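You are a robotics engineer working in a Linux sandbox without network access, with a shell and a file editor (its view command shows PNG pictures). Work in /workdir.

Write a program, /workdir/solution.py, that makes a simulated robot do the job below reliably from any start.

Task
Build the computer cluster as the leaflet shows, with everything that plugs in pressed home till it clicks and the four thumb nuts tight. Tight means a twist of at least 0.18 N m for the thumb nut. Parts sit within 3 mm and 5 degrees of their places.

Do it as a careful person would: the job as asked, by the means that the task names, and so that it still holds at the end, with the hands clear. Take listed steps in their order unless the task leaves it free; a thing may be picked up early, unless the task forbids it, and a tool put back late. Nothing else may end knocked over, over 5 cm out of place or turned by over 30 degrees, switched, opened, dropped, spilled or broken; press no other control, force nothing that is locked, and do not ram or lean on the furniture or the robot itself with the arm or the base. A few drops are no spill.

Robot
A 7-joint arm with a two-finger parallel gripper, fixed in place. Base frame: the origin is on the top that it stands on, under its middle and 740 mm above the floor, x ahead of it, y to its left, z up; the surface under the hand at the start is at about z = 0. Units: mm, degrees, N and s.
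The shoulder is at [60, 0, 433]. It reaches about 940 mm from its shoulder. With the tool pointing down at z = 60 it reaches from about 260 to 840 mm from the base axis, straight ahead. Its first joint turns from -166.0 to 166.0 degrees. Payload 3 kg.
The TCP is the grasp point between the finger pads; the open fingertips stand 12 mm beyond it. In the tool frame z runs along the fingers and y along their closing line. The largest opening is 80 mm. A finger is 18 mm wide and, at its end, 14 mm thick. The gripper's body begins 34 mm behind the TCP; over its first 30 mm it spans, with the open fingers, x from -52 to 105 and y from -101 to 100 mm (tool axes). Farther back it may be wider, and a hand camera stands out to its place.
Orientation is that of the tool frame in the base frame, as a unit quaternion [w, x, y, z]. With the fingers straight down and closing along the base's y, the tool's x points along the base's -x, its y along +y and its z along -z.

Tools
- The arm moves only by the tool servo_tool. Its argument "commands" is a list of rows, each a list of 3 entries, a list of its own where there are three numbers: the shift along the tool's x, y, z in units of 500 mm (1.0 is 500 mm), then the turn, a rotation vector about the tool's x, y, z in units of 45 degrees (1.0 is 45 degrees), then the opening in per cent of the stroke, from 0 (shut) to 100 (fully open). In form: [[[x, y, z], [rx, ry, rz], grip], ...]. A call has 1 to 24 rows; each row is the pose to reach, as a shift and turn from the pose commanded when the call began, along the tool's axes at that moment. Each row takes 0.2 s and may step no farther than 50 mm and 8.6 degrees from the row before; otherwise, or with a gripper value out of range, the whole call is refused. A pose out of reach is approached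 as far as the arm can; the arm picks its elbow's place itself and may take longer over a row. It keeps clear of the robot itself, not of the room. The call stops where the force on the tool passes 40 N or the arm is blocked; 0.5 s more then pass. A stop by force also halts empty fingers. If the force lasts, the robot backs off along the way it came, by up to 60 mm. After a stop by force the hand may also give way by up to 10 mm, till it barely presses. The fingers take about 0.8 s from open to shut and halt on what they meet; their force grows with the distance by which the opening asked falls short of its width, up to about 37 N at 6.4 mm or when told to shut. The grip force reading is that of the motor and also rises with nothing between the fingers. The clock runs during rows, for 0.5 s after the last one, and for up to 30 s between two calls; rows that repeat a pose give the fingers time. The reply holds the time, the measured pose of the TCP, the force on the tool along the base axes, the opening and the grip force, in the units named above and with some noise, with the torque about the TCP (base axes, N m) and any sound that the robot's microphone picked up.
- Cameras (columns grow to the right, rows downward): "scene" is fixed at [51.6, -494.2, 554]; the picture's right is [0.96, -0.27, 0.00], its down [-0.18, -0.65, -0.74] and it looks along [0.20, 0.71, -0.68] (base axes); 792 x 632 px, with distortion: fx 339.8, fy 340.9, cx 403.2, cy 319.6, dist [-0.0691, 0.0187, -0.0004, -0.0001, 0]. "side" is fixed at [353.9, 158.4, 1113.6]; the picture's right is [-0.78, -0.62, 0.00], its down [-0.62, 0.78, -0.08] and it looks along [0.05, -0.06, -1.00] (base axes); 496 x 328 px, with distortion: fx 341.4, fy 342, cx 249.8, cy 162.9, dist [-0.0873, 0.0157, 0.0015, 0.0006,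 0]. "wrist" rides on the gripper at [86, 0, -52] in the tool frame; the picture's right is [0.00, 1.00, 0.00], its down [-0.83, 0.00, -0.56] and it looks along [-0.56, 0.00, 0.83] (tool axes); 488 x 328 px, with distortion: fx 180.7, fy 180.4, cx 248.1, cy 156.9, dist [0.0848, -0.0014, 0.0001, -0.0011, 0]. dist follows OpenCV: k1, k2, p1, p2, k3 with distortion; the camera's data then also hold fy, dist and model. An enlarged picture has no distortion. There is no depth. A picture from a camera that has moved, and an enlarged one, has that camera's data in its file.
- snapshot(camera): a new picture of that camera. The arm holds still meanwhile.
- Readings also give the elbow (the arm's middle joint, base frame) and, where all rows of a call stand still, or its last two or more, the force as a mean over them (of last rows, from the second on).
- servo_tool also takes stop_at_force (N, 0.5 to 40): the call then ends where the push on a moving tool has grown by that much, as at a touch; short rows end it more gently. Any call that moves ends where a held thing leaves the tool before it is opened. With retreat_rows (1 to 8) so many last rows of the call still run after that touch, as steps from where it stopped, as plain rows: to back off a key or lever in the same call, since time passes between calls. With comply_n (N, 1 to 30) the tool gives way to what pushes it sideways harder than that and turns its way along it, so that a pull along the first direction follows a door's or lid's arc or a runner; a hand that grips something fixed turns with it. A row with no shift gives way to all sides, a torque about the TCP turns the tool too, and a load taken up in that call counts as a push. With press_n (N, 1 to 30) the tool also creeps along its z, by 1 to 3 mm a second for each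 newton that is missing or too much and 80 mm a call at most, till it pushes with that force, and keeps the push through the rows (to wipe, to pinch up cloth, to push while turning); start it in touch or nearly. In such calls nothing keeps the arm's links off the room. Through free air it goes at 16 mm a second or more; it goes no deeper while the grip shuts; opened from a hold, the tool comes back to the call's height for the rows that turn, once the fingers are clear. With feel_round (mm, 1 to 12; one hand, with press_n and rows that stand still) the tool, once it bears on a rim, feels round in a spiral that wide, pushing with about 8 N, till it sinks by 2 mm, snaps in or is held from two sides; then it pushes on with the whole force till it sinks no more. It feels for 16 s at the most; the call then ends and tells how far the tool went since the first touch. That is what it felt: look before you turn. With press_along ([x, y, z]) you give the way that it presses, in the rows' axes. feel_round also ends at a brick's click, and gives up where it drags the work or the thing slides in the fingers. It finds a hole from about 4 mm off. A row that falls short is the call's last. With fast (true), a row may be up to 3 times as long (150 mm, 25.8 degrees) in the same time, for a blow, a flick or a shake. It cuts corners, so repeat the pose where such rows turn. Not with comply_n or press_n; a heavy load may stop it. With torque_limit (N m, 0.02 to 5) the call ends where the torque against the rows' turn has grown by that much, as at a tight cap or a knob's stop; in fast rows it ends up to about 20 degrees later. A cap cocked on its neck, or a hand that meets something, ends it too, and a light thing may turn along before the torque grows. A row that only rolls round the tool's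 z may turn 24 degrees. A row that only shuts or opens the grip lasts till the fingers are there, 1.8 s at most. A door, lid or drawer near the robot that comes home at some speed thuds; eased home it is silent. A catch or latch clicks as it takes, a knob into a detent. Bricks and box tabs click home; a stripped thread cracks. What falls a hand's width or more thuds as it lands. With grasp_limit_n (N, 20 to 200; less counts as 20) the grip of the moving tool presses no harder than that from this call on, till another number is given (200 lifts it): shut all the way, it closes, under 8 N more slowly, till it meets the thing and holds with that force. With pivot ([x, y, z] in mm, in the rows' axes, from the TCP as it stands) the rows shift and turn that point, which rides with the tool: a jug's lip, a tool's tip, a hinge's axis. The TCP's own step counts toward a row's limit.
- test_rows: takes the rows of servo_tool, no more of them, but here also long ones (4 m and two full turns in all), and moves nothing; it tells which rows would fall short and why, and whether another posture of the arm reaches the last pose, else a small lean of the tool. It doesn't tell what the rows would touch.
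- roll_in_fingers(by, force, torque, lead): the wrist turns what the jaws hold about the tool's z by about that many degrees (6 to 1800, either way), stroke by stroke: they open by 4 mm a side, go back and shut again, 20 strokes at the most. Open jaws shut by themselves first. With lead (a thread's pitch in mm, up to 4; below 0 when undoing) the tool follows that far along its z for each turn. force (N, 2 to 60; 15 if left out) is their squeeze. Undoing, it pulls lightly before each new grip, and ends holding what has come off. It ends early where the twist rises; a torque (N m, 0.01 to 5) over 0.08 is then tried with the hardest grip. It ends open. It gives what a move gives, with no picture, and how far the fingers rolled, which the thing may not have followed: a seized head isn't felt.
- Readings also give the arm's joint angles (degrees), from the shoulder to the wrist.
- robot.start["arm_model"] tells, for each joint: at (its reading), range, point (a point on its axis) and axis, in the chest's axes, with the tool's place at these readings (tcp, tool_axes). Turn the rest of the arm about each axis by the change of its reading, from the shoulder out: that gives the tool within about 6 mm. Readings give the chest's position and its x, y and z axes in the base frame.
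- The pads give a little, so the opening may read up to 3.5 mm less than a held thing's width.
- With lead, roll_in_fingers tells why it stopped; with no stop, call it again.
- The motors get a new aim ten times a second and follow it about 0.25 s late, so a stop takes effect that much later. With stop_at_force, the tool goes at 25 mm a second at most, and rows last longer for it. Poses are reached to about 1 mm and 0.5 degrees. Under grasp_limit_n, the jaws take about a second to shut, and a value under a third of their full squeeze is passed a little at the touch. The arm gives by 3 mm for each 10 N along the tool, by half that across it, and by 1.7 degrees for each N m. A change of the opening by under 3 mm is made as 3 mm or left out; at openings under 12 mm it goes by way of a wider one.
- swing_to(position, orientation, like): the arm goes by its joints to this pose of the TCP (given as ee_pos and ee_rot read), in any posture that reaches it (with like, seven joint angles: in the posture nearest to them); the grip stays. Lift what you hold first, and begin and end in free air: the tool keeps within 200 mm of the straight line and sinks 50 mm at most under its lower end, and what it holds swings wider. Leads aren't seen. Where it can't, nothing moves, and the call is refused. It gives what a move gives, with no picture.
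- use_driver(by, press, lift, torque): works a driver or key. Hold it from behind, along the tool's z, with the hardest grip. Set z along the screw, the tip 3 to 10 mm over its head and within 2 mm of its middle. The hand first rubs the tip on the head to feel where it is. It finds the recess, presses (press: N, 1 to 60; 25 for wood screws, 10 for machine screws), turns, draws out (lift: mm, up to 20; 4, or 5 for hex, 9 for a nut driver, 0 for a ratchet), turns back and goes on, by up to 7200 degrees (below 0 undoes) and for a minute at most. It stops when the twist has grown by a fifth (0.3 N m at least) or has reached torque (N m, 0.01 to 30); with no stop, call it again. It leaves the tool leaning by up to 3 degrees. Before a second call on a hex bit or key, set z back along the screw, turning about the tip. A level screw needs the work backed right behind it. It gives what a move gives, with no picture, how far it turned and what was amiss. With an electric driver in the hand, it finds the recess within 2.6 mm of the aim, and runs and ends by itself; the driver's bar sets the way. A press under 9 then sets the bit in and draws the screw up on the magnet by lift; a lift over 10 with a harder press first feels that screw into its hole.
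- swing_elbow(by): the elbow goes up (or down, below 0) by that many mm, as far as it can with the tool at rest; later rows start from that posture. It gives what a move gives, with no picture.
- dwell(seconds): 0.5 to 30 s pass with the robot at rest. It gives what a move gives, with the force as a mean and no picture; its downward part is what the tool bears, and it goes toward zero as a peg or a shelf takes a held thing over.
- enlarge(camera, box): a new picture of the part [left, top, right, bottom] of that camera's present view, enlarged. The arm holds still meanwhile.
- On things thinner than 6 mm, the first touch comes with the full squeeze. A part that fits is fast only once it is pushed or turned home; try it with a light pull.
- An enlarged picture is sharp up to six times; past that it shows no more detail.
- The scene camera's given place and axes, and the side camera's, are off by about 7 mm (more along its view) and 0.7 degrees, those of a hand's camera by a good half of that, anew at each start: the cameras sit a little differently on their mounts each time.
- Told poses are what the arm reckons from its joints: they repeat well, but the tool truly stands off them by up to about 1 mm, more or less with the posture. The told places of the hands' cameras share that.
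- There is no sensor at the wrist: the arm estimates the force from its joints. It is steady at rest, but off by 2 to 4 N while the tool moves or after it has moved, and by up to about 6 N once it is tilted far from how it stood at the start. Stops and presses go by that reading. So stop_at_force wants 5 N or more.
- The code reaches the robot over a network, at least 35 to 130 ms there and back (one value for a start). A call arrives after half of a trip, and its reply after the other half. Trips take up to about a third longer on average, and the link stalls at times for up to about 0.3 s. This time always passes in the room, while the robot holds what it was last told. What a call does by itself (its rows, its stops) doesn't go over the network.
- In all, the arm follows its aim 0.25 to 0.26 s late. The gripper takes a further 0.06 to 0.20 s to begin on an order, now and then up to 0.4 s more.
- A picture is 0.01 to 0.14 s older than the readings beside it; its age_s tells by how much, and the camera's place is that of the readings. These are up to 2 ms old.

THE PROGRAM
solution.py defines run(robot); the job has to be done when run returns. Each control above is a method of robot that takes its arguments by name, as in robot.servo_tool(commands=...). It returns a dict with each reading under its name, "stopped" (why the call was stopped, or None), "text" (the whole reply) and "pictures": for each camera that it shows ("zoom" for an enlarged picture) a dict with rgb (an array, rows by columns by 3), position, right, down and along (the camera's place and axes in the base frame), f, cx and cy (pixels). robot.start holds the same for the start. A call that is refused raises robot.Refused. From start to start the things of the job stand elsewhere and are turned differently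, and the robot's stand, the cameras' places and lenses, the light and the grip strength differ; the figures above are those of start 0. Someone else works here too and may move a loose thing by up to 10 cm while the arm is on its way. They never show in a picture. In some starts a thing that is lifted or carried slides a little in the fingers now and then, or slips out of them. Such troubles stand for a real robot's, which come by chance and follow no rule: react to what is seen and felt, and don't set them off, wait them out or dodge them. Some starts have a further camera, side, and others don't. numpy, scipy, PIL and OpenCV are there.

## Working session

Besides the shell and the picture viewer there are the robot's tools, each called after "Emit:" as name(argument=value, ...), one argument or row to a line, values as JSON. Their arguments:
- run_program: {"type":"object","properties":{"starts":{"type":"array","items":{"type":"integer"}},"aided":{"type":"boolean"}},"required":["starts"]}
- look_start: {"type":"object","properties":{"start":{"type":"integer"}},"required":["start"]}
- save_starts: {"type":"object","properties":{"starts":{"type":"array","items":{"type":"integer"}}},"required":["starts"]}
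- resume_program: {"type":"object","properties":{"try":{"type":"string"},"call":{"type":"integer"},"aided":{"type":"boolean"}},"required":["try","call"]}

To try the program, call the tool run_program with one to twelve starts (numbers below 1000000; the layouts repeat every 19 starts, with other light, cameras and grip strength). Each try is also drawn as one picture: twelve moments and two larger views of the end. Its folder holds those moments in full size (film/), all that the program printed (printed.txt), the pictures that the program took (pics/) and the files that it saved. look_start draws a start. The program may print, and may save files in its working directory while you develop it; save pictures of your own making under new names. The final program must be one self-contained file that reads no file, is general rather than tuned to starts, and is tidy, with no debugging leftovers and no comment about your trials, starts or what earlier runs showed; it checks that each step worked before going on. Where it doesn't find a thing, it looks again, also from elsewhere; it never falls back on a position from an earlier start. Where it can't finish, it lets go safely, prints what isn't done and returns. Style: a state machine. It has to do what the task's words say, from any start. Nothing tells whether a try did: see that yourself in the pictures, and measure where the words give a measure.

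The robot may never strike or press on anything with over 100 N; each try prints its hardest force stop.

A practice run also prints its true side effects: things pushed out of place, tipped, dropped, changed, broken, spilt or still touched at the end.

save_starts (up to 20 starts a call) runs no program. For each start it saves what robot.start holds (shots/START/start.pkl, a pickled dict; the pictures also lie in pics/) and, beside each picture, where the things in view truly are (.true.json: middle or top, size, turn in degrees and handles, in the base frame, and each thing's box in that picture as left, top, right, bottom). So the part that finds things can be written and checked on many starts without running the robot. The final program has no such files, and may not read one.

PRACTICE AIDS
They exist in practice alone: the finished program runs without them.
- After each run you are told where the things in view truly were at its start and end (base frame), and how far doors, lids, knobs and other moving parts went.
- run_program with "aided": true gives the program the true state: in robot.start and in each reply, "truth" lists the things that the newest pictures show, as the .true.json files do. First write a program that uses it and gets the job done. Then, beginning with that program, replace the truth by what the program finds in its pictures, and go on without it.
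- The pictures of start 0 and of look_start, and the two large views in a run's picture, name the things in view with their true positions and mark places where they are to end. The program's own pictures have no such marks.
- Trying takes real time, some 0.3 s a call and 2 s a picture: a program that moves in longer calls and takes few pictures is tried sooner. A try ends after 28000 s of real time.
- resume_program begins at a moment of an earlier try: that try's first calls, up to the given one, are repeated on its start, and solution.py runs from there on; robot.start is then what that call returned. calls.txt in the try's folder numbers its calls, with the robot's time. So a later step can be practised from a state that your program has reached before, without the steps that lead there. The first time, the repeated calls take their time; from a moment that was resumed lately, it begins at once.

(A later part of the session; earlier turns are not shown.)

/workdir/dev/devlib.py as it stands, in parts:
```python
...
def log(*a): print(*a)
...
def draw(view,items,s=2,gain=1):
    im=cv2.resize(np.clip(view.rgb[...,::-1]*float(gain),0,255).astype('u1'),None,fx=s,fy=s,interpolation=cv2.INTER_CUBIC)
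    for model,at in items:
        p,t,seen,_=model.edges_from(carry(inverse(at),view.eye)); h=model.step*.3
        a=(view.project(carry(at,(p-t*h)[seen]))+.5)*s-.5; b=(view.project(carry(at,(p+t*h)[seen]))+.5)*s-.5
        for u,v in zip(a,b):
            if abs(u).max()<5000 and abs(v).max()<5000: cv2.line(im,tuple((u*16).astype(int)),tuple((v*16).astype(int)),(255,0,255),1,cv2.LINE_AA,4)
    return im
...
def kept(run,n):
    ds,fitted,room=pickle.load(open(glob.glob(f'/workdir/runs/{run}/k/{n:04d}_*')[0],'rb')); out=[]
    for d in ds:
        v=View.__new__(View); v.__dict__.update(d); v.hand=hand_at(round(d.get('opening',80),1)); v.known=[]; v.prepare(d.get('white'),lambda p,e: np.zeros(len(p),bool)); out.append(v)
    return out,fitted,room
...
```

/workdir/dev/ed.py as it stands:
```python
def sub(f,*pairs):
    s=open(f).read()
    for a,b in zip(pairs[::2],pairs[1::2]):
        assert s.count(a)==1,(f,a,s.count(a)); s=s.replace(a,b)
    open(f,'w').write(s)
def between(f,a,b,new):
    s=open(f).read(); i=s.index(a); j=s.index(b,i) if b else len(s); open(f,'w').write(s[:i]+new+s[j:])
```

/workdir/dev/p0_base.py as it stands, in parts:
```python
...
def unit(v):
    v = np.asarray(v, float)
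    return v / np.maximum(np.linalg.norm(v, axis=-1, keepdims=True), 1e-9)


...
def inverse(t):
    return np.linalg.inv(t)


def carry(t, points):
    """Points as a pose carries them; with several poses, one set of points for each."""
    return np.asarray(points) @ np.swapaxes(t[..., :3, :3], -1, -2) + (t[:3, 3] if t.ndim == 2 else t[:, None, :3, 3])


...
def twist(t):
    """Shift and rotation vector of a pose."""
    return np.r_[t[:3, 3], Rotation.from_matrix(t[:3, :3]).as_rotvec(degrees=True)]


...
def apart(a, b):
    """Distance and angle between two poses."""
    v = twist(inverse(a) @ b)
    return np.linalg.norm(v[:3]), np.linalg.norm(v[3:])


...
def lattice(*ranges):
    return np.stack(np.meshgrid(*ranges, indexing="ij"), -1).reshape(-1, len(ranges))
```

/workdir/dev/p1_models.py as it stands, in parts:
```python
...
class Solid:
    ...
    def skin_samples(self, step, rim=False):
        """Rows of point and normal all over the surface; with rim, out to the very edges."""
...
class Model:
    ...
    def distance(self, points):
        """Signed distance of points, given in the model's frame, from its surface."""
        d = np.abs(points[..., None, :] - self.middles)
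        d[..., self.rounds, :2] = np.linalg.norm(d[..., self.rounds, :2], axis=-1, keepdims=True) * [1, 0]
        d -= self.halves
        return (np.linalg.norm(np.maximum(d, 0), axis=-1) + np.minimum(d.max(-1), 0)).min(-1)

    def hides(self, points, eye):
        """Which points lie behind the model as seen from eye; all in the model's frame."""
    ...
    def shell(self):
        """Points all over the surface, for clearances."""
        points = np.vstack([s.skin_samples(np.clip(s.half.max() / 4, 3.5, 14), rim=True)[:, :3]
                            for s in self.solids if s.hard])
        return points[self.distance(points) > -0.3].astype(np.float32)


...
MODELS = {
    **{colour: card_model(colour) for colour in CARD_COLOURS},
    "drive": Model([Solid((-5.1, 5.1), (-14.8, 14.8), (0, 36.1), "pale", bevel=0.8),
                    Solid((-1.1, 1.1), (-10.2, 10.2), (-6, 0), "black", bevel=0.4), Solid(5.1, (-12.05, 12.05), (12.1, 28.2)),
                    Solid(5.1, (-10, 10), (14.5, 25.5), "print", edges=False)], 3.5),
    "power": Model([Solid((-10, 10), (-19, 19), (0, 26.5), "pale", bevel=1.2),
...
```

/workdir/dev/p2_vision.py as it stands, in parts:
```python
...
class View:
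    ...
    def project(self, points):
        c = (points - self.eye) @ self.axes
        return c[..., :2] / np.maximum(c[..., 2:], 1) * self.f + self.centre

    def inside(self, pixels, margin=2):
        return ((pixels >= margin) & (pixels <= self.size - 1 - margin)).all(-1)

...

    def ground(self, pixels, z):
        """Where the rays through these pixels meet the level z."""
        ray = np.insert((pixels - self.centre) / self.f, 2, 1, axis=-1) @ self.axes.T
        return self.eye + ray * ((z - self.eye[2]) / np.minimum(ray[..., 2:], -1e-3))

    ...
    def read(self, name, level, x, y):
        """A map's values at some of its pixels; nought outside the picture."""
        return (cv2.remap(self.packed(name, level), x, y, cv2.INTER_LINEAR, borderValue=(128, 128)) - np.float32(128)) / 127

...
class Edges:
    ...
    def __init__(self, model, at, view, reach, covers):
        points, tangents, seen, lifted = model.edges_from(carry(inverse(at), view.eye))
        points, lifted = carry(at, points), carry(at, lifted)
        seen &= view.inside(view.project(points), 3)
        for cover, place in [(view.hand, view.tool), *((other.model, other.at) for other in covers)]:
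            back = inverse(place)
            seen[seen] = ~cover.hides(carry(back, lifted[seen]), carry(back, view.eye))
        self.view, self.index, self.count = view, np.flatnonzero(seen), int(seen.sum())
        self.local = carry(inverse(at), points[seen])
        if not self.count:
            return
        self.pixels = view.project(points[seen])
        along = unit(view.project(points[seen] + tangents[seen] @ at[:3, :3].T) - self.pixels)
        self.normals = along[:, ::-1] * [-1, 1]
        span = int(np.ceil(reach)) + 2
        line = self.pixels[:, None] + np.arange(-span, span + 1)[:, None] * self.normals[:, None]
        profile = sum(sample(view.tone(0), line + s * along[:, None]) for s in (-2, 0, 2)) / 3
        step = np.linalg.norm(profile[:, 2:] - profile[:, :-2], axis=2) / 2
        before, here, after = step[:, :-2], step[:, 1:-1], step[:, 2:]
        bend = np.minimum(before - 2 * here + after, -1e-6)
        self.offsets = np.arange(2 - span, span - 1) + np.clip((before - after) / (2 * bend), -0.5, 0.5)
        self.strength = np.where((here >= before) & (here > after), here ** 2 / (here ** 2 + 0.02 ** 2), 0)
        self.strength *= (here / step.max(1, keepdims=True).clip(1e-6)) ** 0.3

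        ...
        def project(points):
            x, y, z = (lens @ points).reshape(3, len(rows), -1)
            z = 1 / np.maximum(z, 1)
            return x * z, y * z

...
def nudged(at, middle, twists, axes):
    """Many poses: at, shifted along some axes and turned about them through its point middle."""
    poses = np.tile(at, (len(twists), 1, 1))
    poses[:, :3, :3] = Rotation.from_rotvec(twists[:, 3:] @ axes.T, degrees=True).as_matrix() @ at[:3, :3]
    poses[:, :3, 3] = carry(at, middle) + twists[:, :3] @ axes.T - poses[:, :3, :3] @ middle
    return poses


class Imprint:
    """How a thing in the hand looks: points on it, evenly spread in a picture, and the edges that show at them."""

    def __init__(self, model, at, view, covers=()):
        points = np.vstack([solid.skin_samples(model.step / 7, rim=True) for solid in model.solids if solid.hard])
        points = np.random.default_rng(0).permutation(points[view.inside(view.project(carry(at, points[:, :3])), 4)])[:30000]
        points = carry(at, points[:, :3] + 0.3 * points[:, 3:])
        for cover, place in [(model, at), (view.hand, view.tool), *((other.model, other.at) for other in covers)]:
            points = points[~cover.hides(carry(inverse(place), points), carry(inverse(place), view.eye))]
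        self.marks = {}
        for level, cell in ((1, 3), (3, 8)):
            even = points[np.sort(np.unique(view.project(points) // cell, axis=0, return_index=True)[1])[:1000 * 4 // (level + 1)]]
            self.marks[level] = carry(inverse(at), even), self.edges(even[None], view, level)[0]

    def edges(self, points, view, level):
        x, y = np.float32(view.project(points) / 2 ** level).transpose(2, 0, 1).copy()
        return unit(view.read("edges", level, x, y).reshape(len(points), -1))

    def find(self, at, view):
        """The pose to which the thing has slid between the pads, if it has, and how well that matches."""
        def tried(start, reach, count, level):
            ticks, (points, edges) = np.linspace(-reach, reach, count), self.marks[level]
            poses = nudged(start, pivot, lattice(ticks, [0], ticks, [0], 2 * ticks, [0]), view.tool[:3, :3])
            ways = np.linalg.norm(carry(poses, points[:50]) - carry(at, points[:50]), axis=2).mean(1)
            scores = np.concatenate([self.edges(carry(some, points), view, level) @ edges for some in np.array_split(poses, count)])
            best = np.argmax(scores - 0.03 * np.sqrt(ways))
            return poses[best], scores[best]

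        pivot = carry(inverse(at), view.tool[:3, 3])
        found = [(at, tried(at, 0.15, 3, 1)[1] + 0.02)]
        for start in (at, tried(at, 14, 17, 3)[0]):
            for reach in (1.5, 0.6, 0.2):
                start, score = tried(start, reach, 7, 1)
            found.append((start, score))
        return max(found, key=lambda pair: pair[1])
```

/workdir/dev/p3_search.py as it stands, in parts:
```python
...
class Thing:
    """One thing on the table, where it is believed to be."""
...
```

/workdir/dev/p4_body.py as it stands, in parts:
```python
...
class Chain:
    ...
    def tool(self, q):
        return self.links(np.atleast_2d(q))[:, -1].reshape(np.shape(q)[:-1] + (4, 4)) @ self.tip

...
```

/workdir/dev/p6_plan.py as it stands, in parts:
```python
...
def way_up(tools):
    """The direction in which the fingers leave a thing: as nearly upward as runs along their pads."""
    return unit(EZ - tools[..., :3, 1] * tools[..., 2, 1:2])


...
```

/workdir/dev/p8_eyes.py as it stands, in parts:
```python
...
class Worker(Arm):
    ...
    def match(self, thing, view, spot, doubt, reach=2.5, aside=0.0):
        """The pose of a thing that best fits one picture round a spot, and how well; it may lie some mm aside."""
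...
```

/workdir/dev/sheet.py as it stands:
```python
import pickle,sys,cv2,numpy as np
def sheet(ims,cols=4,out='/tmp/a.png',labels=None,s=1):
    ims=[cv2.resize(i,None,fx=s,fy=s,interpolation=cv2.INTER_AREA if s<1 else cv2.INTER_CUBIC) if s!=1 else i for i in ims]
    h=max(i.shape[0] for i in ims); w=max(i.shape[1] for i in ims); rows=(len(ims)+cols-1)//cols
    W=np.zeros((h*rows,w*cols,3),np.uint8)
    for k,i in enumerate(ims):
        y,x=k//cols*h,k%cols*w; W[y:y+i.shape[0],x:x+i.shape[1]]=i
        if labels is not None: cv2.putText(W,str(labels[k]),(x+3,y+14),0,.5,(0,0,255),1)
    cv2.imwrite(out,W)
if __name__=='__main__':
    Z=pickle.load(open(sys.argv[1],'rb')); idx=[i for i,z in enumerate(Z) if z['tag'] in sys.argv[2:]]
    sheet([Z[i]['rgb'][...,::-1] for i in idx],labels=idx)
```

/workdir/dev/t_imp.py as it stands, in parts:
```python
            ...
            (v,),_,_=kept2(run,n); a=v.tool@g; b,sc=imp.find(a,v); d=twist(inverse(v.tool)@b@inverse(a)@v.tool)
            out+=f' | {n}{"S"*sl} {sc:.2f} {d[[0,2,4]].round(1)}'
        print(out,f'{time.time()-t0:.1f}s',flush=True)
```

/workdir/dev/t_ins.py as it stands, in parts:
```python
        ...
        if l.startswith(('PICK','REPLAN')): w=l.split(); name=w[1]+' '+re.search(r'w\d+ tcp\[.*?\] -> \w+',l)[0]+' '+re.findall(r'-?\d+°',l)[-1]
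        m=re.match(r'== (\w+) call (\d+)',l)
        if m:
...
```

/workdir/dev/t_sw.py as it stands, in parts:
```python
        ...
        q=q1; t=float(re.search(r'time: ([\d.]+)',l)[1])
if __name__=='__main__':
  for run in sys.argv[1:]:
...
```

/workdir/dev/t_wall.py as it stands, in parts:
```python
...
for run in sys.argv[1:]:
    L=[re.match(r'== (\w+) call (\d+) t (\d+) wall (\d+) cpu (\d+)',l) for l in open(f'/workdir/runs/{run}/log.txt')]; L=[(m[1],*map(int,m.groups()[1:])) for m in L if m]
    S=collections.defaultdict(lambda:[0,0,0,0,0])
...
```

View /workdir/pics/k.png

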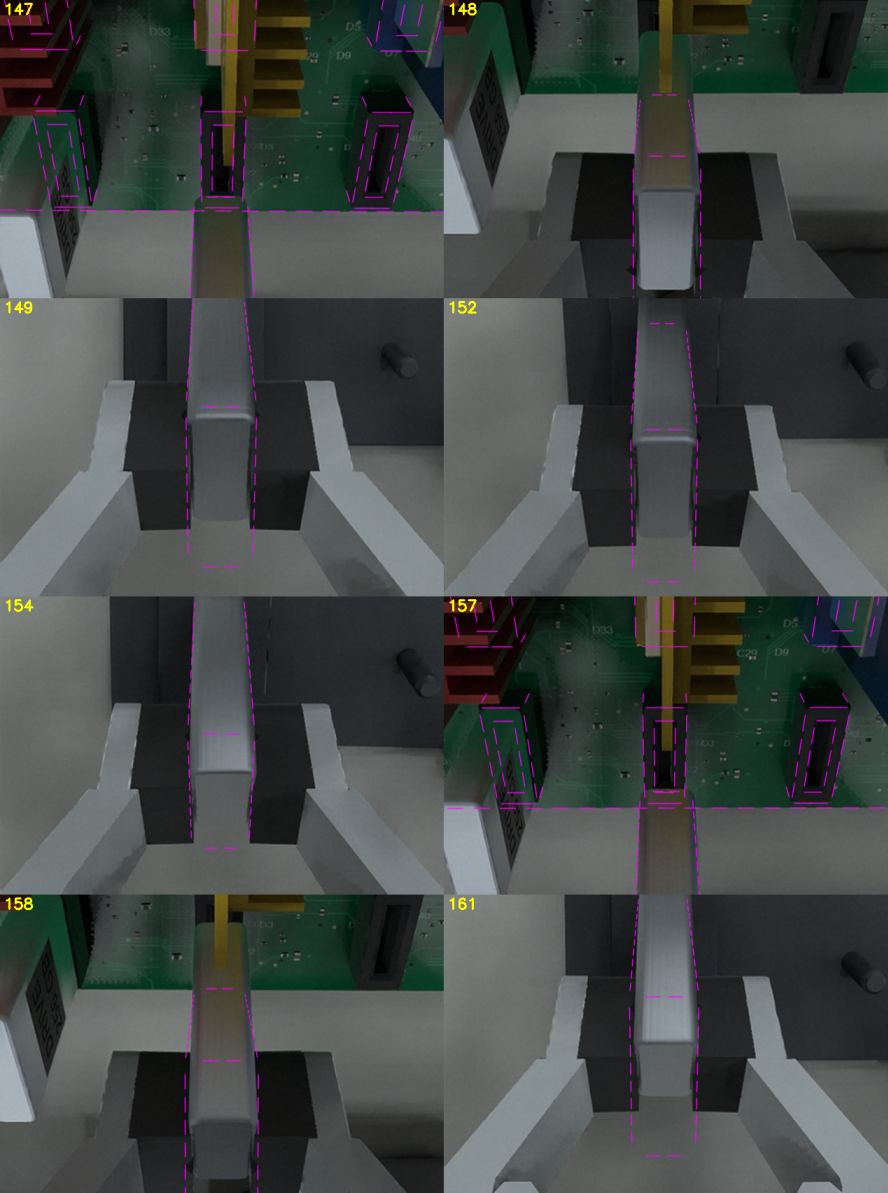

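```bash
cd /workdir/dev; cat > t_imp2.py <<'E'
from devlib import *
import re
def sequences(run):
    seqs=[]; call=0
    for l in open(f'/workdir/runs/{run}/log.txt'):
        m=re.match(r'== (\w+) call (\d+)',l)
        if m: state=m[1]
        if l.startswith('PICK'): name=l.split()[1]+' '+l.split()[3]
        m=re.match(r'\[(\d+)\] (note|load) \S+ (\S+)',l)
        if m and m[2]=='note': seqs.append([name,int(m[1])])
        elif m: seqs[-1].append((int(m[1]),'SLID' in l,state))
    return seqs
if __name__=='__main__':
  for run in sys.argv[2:]:
    for name,n0,*seq in sequences(run):
        if not seq or (sys.argv[1]=='s' and not any(s for _,s,_ in seq)): continue
        (v,),((k,at),),room=kept(run,n0); M=MODELS[k]; me=Thing(k,at)
        covers=[t for t in (Thing(*x) for x in room) if not (t.kind==k and apart(t.at,at)[0]<3) and t.distance(carry(at,M.shell[::5])).min()<10] if seq[0][2]=='lift' else []
        imp=Imprint(M,at,v,covers); g=inverse(v.tool)@at; out=f'{run[9:]} {name} [{n0}]'; show=False
        for n,sl,st in seq[:7]:
            (v,),_,_=kept(run,n); a=v.tool@g; b,sc=imp.find(a,v); d=twist(inverse(v.tool)@b@inverse(a)@v.tool)
            way=np.linalg.norm(carry(a,M.corners)-carry(b,M.corners),axis=1).max()
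            if sc>.4: g=inverse(v.tool)@b
            out+=f' |{n}{"S"*sl}{"i"*(st in("insert","recover"))} {sc:.2f}'+(f' {d[[0,2,4]].round(1)}'.replace('  ',' ') if way>.8 else ''); show|=sl or way>1.5 or sc<.45
        if show: print(out,flush=True)
E
python3 - <<'E'
from ed import *
sub('p2_vision.py','''            self.marks[level] = carry(inverse(at), even), self.edges(even[None], view, level)[0]
''','''            edges = self.edges(even[None], view, level)[0]
            self.marks[level] = carry(inverse(at), even), edges / (edges @ edges + 1e-6)
''','''        return unit(view.read("edges", level, x, y).reshape(len(points), -1))''','''        return view.read("edges", level, x, y).reshape(len(points), -1)''')
E
(python3 t_imp2.py s 023_start1 023_start9 023_start4 > /tmp/a.txt &  python3 t_imp2.py s 023_start12 023_start14 > /tmp/b.txt; wait); cat /tmp/a.txt /tmp/b.txt | cut -c1-230
```

```text
1 blue w44 [26] |27S 0.71 [-0.7 0.2 3.3] |28 0.78
1 red w44 [54] |55S 0.71 [-0.6 1.  3.8] |56 0.76
1 drive w10 [152] |153S 0.81 [0.9 4.1 0.9]
1 drive w10 [154] |155S 0.82 [ 1.2 2.3 -1.6] |156S 0.86 |157 0.85 |159S 0.73 [-2.2 1.8 0.4] |160S 0.70 [ 8.9 -7.6 -25.6] |161S 0.68
1 drive w10 [178] |179S 0.79 [-0.2 2.2 2.6] |180 0.86 |182 0.86
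1 drive w30 [188] |189 0.84 |191 0.87 |193Si 0.79 [-0.7 1.2 -4.6]
1 drive w30 [211] |212S 0.93 [-1.1 0.7 0.3]
1 drive w10 [221] |222S 0.81 [1.2 3. 0.8]
1 spacer w15 [314] |315S 0.34 [11.7 -3.6 -9. ]
9 drive w30 [13] |14S 0.91 [ 0.1 0.5 -3.1] |15 0.95
9 red w44 [55] |56S 0.85 [-0.6 0.4 2.1] |57 0.83 |59 0.84 |61i 0.84
9 red w13 [66] |67S 0.90 [0.7 3.1 2.4] |68 0.89 |70 0.89
9 fuse w18 [203] |204 0.86 [-1.6 1.  0.3] |206 0.86 |208Si 0.66 [-12.8 15.8 -28.2]
9 power w38 [233] |234S 0.95 [ 0.7 1.2 -4.6] |235 0.95 |237 0.94
9 spacer w15 [251] |252S 0.63 [ 11.7  4.7 -13.9]
4 yellow w13 [84] |85S 0.88 [-0.4 3.  0.1] |86 0.87 |88 0.85
12 drive w30 [120] |121S 1.19 [-3.5 4.8 7.1] |122 1.11 [ 0.8 0.4 -0. ] |124 1.20 [-1.7 0.7 1.9] |126Si 1.20 [0.2 1.1 0.7]
12 drive w10 [145] |146 0.81 |148S 0.68 |149S 0.52 [ 6.9 -5.3 -23.7] |150 0.59 |152 0.58 |154Si 0.62 [-0.9 3.1 12.6] |155Si 0.65 [4.2 0.9 1.1]
12 drive w30 [188] |189 1.19 [-3.  4.1 5.9] |191 1.25 |193Si 1.24 [-0.6 2.1 2.2]
12 drive w30 [207] |208S 0.83 [-4.4 4.7 5.2]
12 power w38 [262] |263 1.00 |265 0.99 |267Si 0.79 [ 3.1 -2.4 -13.6]
12 power w38 [272] |273 0.97 |275 0.92 |277Si 0.80 [-3.6 -1.6 23.4] |278i 0.85 |279i 0.85 |280i 0.85 |281i 0.85
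12 power w38 [289] |290 1.02 [-0.7 0.5 -0.1] |292 1.03 |294Si 0.79 [ 3.1 -2. -14. ]
14 board w13 [6] |7 0.46 [-1.1 0.8 1.9] |9S 0.61 [-0.5 2.3 1.9]
14 purple w13 [37] |38S 0.85 [ 0.3 4.3 -1.6] |39 0.85 |41 0.85
14 red w44 [47] |48S 0.79 [-1.5 1.2 -2. ] |49 0.74 |51 0.76 |53i 0.79
14 drive w30 [154] |155S 0.91 [-1.6 4.9 -2.7]
14 drive w30 [156] |157 0.86 [-1.7 1.4 0.1] |159 0.91 |161Si 0.86
14 fuse w18 [207] |208 0.89 [-1.1 1.4 -2.5] |210S 0.91 |211 0.89 |213 0.90 |215i 0.87
14 spacer w15 [290] |291S 0.88 [-2.  1.7 0.3] |292 0.90
14 spacer w15 [307] |308S 0.79 [3.2 1. 0.4] |309 0.79
```

```bash
cd /workdir/dev; cat > t_k2.py <<'E'
from devlib import *
ims=[]
for a in sys.argv[1:]:
    if '_' in a: run=a; continue
    raw=a.endswith('r'); n=int(a.rstrip('r')); vs,fitted,room=kept(run,n)
    for v in vs:
        im=draw(v,[] if raw else [(MODELS[k],at) for k,at in fitted],s=1,gain=float(os.environ.get("G",1.3))); im=cv2.resize(im,(400,269),interpolation=cv2.INTER_AREA); cv2.putText(im,f'{run[9:]}:{n}',(5,20),0,.6,(0,255,255),2); ims.append(im)
C=int(os.environ.get('C',4))
while len(ims)%C: ims.append(ims[0]*0)
cv2.imwrite('/workdir/pics/k.png',np.vstack([np.hstack(ims[i:i+C]) for i in range(0,len(ims),C)]))
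E
python3 t_k2.py 023_start1 154 157 159 160 314 315 316 023_start9 203 206 208 251 252 023_start12 120 121 188 189 262 265 267 207
```

```text
(no output)
```

View /workdir/pics/k.png

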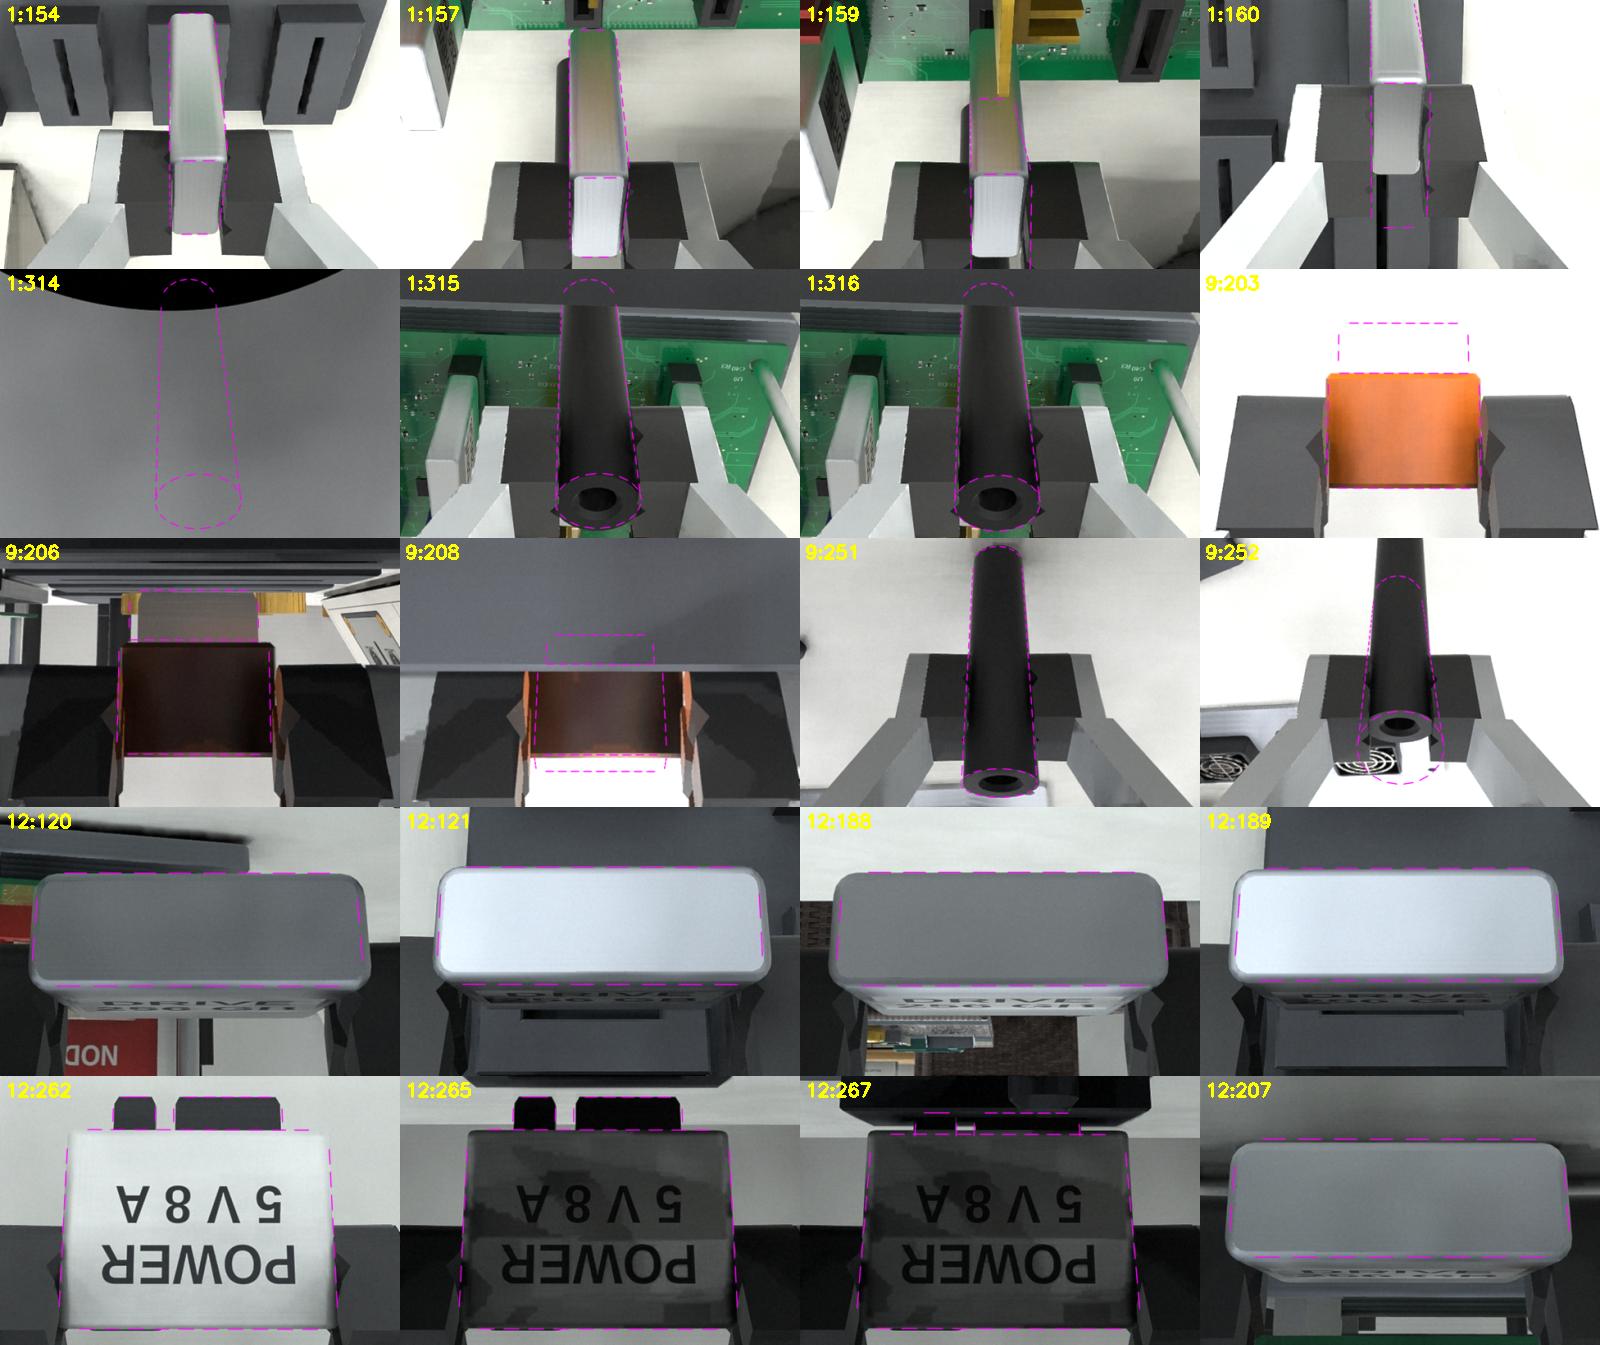

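```bash
cd /workdir/dev; python3 - <<'E'
from ed import *
between('p2_vision.py','class Imprint:',None,'''class Imprint:
    """How a thing in the hand looks: points on it, evenly spread in a picture, and the edges that show at them."""

    def __init__(self, model, at, view, covers):
        points = np.vstack([solid.skin_samples(model.step / 7, rim=True) for solid in model.solids if solid.hard])
        points = np.random.default_rng(0).permutation(points[view.inside(view.project(carry(at, points[:, :3])), 4)])[:30000]
        points = carry(at, points[:, :3] + 0.3 * points[:, 3:])
        points = points[view.sees(points, covers) & ~model.hides(carry(inverse(at), points), carry(inverse(at), view.eye))]
        self.marks = {}
        for level, cell in ((1, 3), (3, 8)) * (len(points) > 200):
            even = points[np.sort(np.unique(view.project(points) // cell, axis=0, return_index=True)[1])[:1000 * 4 // (level + 1)]]
            self.marks[level] = carry(inverse(at), even), self.edges(even[None], view, level)[0]

    def edges(self, points, view, level):
        x, y = np.float32(view.project(points) / 2 ** level).transpose(2, 0, 1).copy()
        return view.read("edges", level, x, y)

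    def find(self, at, view, covers, doubt):
        """The pose to which the thing has slid between the pads, if it has, and how well that matches.

        Left alone, a thing slides mostly downward and turns a little; doubt widens that.
        """
        def tried(start, reach, count, level):
            ticks, (points, edges) = np.linspace(-reach, reach, count), marks[level]
            poses = nudged(start, pivot, lattice(ticks, [0], ticks, [0], 2 * ticks, [0]), axes)
            found = np.concatenate([self.edges(carry(some, points), view, level).reshape(len(some), -1) for some in np.array_split(poses, count)])
            size = np.linalg.norm(edges) + 1e-6
            scores = found @ edges.ravel() / (size * np.maximum(np.linalg.norm(found, axis=1), FLOOR * size))
            aside, _, down = ((carry(poses, [pivot])[:, 0] - view.tool[:3, 3]) @ axes).T
            turned = np.degrees(np.arcsin(poses[:, :3, :3] @ (axes[:, 0] @ at[:3, :3]) @ axes[:, 2]))
            worth = scores - STIFF / doubt * np.linalg.norm([aside / 1.2, np.maximum(down / 4, -down), turned / 4], axis=0)
            return poses[worth.argmax()], scores[worth.argmax()], worth.max()

        marks, up = {}, way_up(view.tool)
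        axes, pivot = np.array([np.cross(up, view.tool[:3, 1]), view.tool[:3, 1], -up]).T, carry(inverse(at), view.tool[:3, 3])
        for level, (points, edges) in self.marks.items():
            seen = view.sees(carry(at, points), covers)
            marks[level] = points[seen], edges[seen]
        if not marks or len(marks[3][0]) < 20:
            return at, 1.0
        _, score, worth = tried(at, 0.15, 3, 1)
        found = [(at, score, worth + 0.02)]
        for start in (at, tried(at, 14, 17, 3)[0]):
            for reach in (1.5, 0.6, 0.2):
                start, score, worth = tried(start, reach, 7, 1)
            found.append((start, score, worth))
        self.stay = found[0][1]
        return max(found, key=lambda entry: entry[2])[:2]


FLOOR, STIFF = 0.9, 0.04


''')
sub('p2_vision.py','''    def ground(self, pixels, z):''','''    def sees(self, points, covers):
        """Which points neither the hand nor one of some things hides."""
        seen = np.ones(len(points), bool)
        for cover, place in [(self.hand, self.tool), *((other.model, other.at) for other in covers)]:
            back = inverse(place)
            seen[seen] = ~cover.hides(carry(back, points[seen]), carry(back, self.eye))
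        return seen

    def ground(self, pixels, z):''','''        for cover, place in [(view.hand, view.tool), *((other.model, other.at) for other in covers)]:
            back = inverse(place)
            seen[seen] = ~cover.hides(carry(back, lifted[seen]), carry(back, view.eye))
''','''        seen[seen] = view.sees(lifted[seen], covers)
''')
sub('t_imp2.py','''        covers=[t for t in (Thing(*x) for x in room) if not (t.kind==k and apart(t.at,at)[0]<3) and t.distance(carry(at,M.shell[::5])).min()<10] if seq[0][2]=='lift' else []
        imp=Imprint(M,at,v,covers);''','''        imp=Imprint(M,at,v,cov(k,at,room,v));''','''            (v,),_,_=kept(run,n); a=v.tool@g; b,sc=imp.find(a,v);''','''            (v,),((_,a0),),room=kept(run,n); a=v.tool@g; imp.stay=0; b,sc=imp.find(a,v,cov(k,a0,room,v),3 if st=="recover" else 1);''','''{sc:.2f}'+(f' {''','''{sc:.2f}'+(f'/{imp.stay:.2f} {''','''if __name__==''','''def cov(k,at,room,v):
    mid=carry(at,MODELS[k].middle)
    return [t for t in (Thing(*x) for x in room) if not (t.kind==k and apart(t.at,at)[0]<3) and t.distance(np.linspace(v.eye,mid,5)).min()<40]
if __name__==''')
E
(python3 t_imp2.py s 023_start1 023_start9 023_start4 > /tmp/a.txt &  python3 t_imp2.py s 023_start12 023_start14 > /tmp/b.txt; wait); cat /tmp/a.txt /tmp/b.txt | cut -c1-230
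```

```text
1 blue w44 [26] |27S 0.73/0.63 [-0.4 0.  3. ] |28 0.76
1 red w44 [54] |55S 0.71 |56 0.78/0.66 [-0.3 0.9 3.7]
1 drive w10 [152] |153S 0.81/0.64 [0.7 4.2 1.1]
1 drive w10 [154] |155S 0.76/0.66 [ 0.7 2.2 -1. ] |156S 0.79 |157 0.79 |159S 0.68/0.63 [-0.7 1.1 -0.4] |160S 0.53/0.42 [-0.4 2.3 -3.4] |161S 0.67
1 drive w10 [178] |179S 0.82/0.62 [-0.1 2.2 2.5] |180 0.83 |182 0.81
1 drive w30 [188] |189 0.86 |191 0.88 |193Si 0.84
1 drive w30 [211] |212S 0.94
1 drive w10 [221] |222S 0.81/0.61 [0.5 3.4 1.1]
1 spacer w15 [314] |315S 1.00
9 drive w30 [13] |14S 0.91/0.61 [ 0.4 0.2 -2.9] |15 0.92
9 red w44 [55] |56S 0.80/0.76 [-0.3 0.2 1.9] |57 0.78 |59 0.78 |61i 0.77
9 red w13 [66] |67S 0.86/0.77 [0.2 3.2 2. ] |68 0.85 |70 0.85
9 fuse w18 [203] |204 0.78 |206 0.81 |208Si 0.72
9 power w38 [233] |234S 0.83/0.43 [ 0.4 1.5 -3.7] |235 0.87 |237 0.84
9 spacer w15 [251] |252S 0.82/0.61 [ 0.6 10.9 -2. ]
4 yellow w13 [84] |85S 0.90/0.74 [-0.1 2.7 -0.1] |86 0.89 |88 0.87
12 drive w30 [120] |121S 0.69 |122 0.77 |124 0.80 |126Si 0.75/0.69 [ 0.1 -0.4 -4.4]
12 drive w10 [145] |146 0.83 |148S 0.70 |149S 0.49 |150 0.74 |152 0.62 |154Si 0.62 |155Si 0.73/0.61 [1.3 0.7 0.3]
12 drive w30 [188] |189 0.85 |191 0.79 |193Si 0.80/0.67 [0.2 1.7 3.4]
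12 drive w30 [207] |208S 0.78
12 power w38 [262] |263 0.88 |265 0.85 |267Si 0.76
12 power w38 [272] |273 0.86 |275 0.86 |277Si 0.71/0.11 [-3.2 -1.8 23.5] |278i 0.70 |279i 0.70 |280i 0.70 |281i 0.70
12 power w38 [289] |290 0.87 |292 0.86 |294Si 0.78
14 board w13 [6] |7 0.46 |9S 0.56
14 purple w13 [37] |38S 0.84/0.72 [-0.1 4.6 -1.5] |39 0.84 |41 0.84
14 red w44 [47] |48S 0.72/0.65 [-1.3 1. -2.1] |49 0.70 |51 0.70 |53i 0.69
14 drive w30 [154] |155S 0.86/-0.00 [ 1.2 3.1 -1.9]
14 drive w30 [156] |157 0.86 |159 0.89 |161Si 0.70/0.60 [-0.3 -0.1 -3.6]
14 fuse w18 [207] |208 0.74 |210S 0.73 |211 0.73 |213 0.72 |215i 0.78
14 spacer w15 [290] |291S 0.88/0.79 [-1.2 0.7 -0.5] |292 0.88
14 spacer w15 [307] |308S 0.83/0.68 [ 0.3 2.1 -0.5] |309 0.79
```

```bash
cd /workdir/dev; wc -l p*.py x_log.py; ls /workdir/runs | tail -5; cat build.py; cat x_log.py
```

```text
    99 p0_base.py
   261 p1_models.py
   348 p2_vision.py
   179 p3_search.py
   158 p4_body.py
   217 p5_room.py
   307 p6_plan.py
    92 p7_arm.py
   205 p8_eyes.py
   432 p9_job.py
    61 x_log.py
  2359 total
023_start11
023_start12
023_start14
023_start4
023_start9
import glob,sys,os,re
os.chdir(os.path.dirname(os.path.abspath(__file__)))
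src=''.join(open(f).read() for f in sorted(glob.glob('p[0-9]_*.py')))
if 'final' in sys.argv: src=re.sub(r'(?m)^ *(log|keep|mark)\(.*\n','',src)
else:
    for extra in sys.argv[1:]+['x_log.py']: src+='\n\n'+(f"RESUME = {tuple(extra.split(':'))}" if ':' in extra else open(extra).read())
open('../solution.py','w').write(src.rstrip()+'\n')
compile(src,'solution.py','exec'); print(len(src.splitlines()),'lines')
import pickle, time, os, io, glob, resource
np.set_printoptions(precision=2, suppress=True, linewidth=200)
LOG = open('log.txt', 'w'); T0 = time.time(); NOW = {'calls': 0, 'pics': 0, 'time': 0}
os.makedirs('k', exist_ok=True)
def log(*a):
    print(*a, file=LOG, flush=True)
def describe(m):
    out = f'{m.cost:.1f} w{m.width:.0f} tcp{np.round(m.grip[:3,3]).astype(int)} -> {m.stops[-1].site.use}'
    for st in m.stops:
        tool = st.at @ m.grip; out += f' {np.degrees(np.arccos(-tool[2,2].clip(-1,1)))*np.sign(tool[2,0]+1e-3):.0f}° {st.at[:3,3].round()}'
    return out
class Pk(pickle.Pickler):
    def persistent_id(self, o):
        if isinstance(o, Model): return ('model', next(k for k, m in MODELS.items() if m is o))
        if isinstance(o, type) and globals().get(o.__name__) is o and o.__module__ == Thing.__module__: return ('class', o.__name__)
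        if isinstance(o, Timed): return ('robot', 0)
class Up(pickle.Unpickler):
    def persistent_load(self, p):
        return MODELS[p[1]] if p[0] == 'model' else globals()[p[1]] if p[0] == 'class' else NOW['robot']
def keep(name, views, things):
    keys = ('rgb','f','centre','size','told','tool','opening','camera','eye','axes','white'); NOW['pics'] += 1
    pickle.dump(([{k: x for k, x in v.__dict__.items() if k in keys} for v in views], [(t.kind, t.at) for t in things],
                 [(t.kind, t.at) for t in NOW['builder'].room.things]), open(f"k/{NOW['pics']:04d}_{name.replace(' ', '_')}.pkl", 'wb'))
    print(f"[{NOW['pics']}]", end=' ', file=LOG)
def mark(builder, state):
    NOW['builder'] = builder
    log(f"== {state.__name__} call {NOW['calls']} t {NOW['time']:.0f} wall {time.time()-T0:.0f} cpu {time.process_time():.0f} {resource.getrusage(0).ru_maxrss//1000}MB")
    os.makedirs('ck', exist_ok=True)
    stop = state.__name__ == 'uncover' or builder.troubles - NOW.setdefault('t0', builder.troubles) > 12 or time.time() - T0 > MINUTES * 60
    Pk(open(f"ck/{NOW['calls']}_{NOW['time']:.2f}_{NOW['pics']:04d}.pkl", 'wb')).dump((builder, state.__name__, NOW['calls'], builder.reply['ee_pos']))
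    if stop: log('EARLY STOP'); builder.report(); raise Halt
class Halt(BaseException): pass
MINUTES = 60
class Timed:
    def __init__(self, robot):
        self.robot, self.start, self.Refused = robot, robot.start, robot.Refused
    def __getattr__(self, name):
        def call(**k):
            try: r = getattr(self.robot, name)(**k)
            except self.Refused as e:
                log('   REFUSED', NOW['calls'], name, {n: np.round(x, 3).tolist() for n, x in k.items() if n != 'commands' and not isinstance(x, str)}, 'from', NOW['builder'].q, e); raise
            NOW['calls'] += 1
            NOW['time'] = r.get('time', NOW['time'])
            odd = {n: x for n, x in r.items() if x and n not in ('time','ee_pos','ee_rot','force','torque','grip_width','gripper_force','joint angles','elbow','chest position','chest axes','text','pictures','mean force') and not n.startswith(('joints allow', 'stops so far', 'stopped in'))}
            if odd: log('   !', NOW['calls'], name, {n: x for n, x in k.items() if n not in ('commands', 'position', 'orientation', 'like')}, {n: x[:60] if isinstance(x, str) else x for n, x in odd.items()}, r.get('force'))
            with open('replies.txt', 'a') as f: print(NOW['calls'], name, {n: x for n, x in k.items() if n != 'commands'}, np.array(k['commands'][-1][0]) * 500 if 'commands' in k else '', r['text'].replace('\n', ' | '), file=f)
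            return r
        return call
plain_run = run
def run(robot):
    try: dev_run(robot)
    except Halt: pass
def dev_run(robot):
    NOW['robot'] = Timed(robot); NOW['time'] = robot.start.get('time', 9)
    if NOW['time'] < 1: return plain_run(NOW['robot'])
    f = sorted(glob.glob('/workdir/runs/%s/ck/%s_*.pkl' % RESUME))[-1]
    builder, state, NOW['calls'], place = Up(open(f, 'rb')).load()
    log('resumed', f); NOW['builder'] = builder
    for k, x in Builder.__dict__.get('FRESH', {}).items(): builder.__dict__.setdefault(k, x)
    if 'experiment' in globals(): return experiment(builder)
    builder.run(getattr(builder, state))
```

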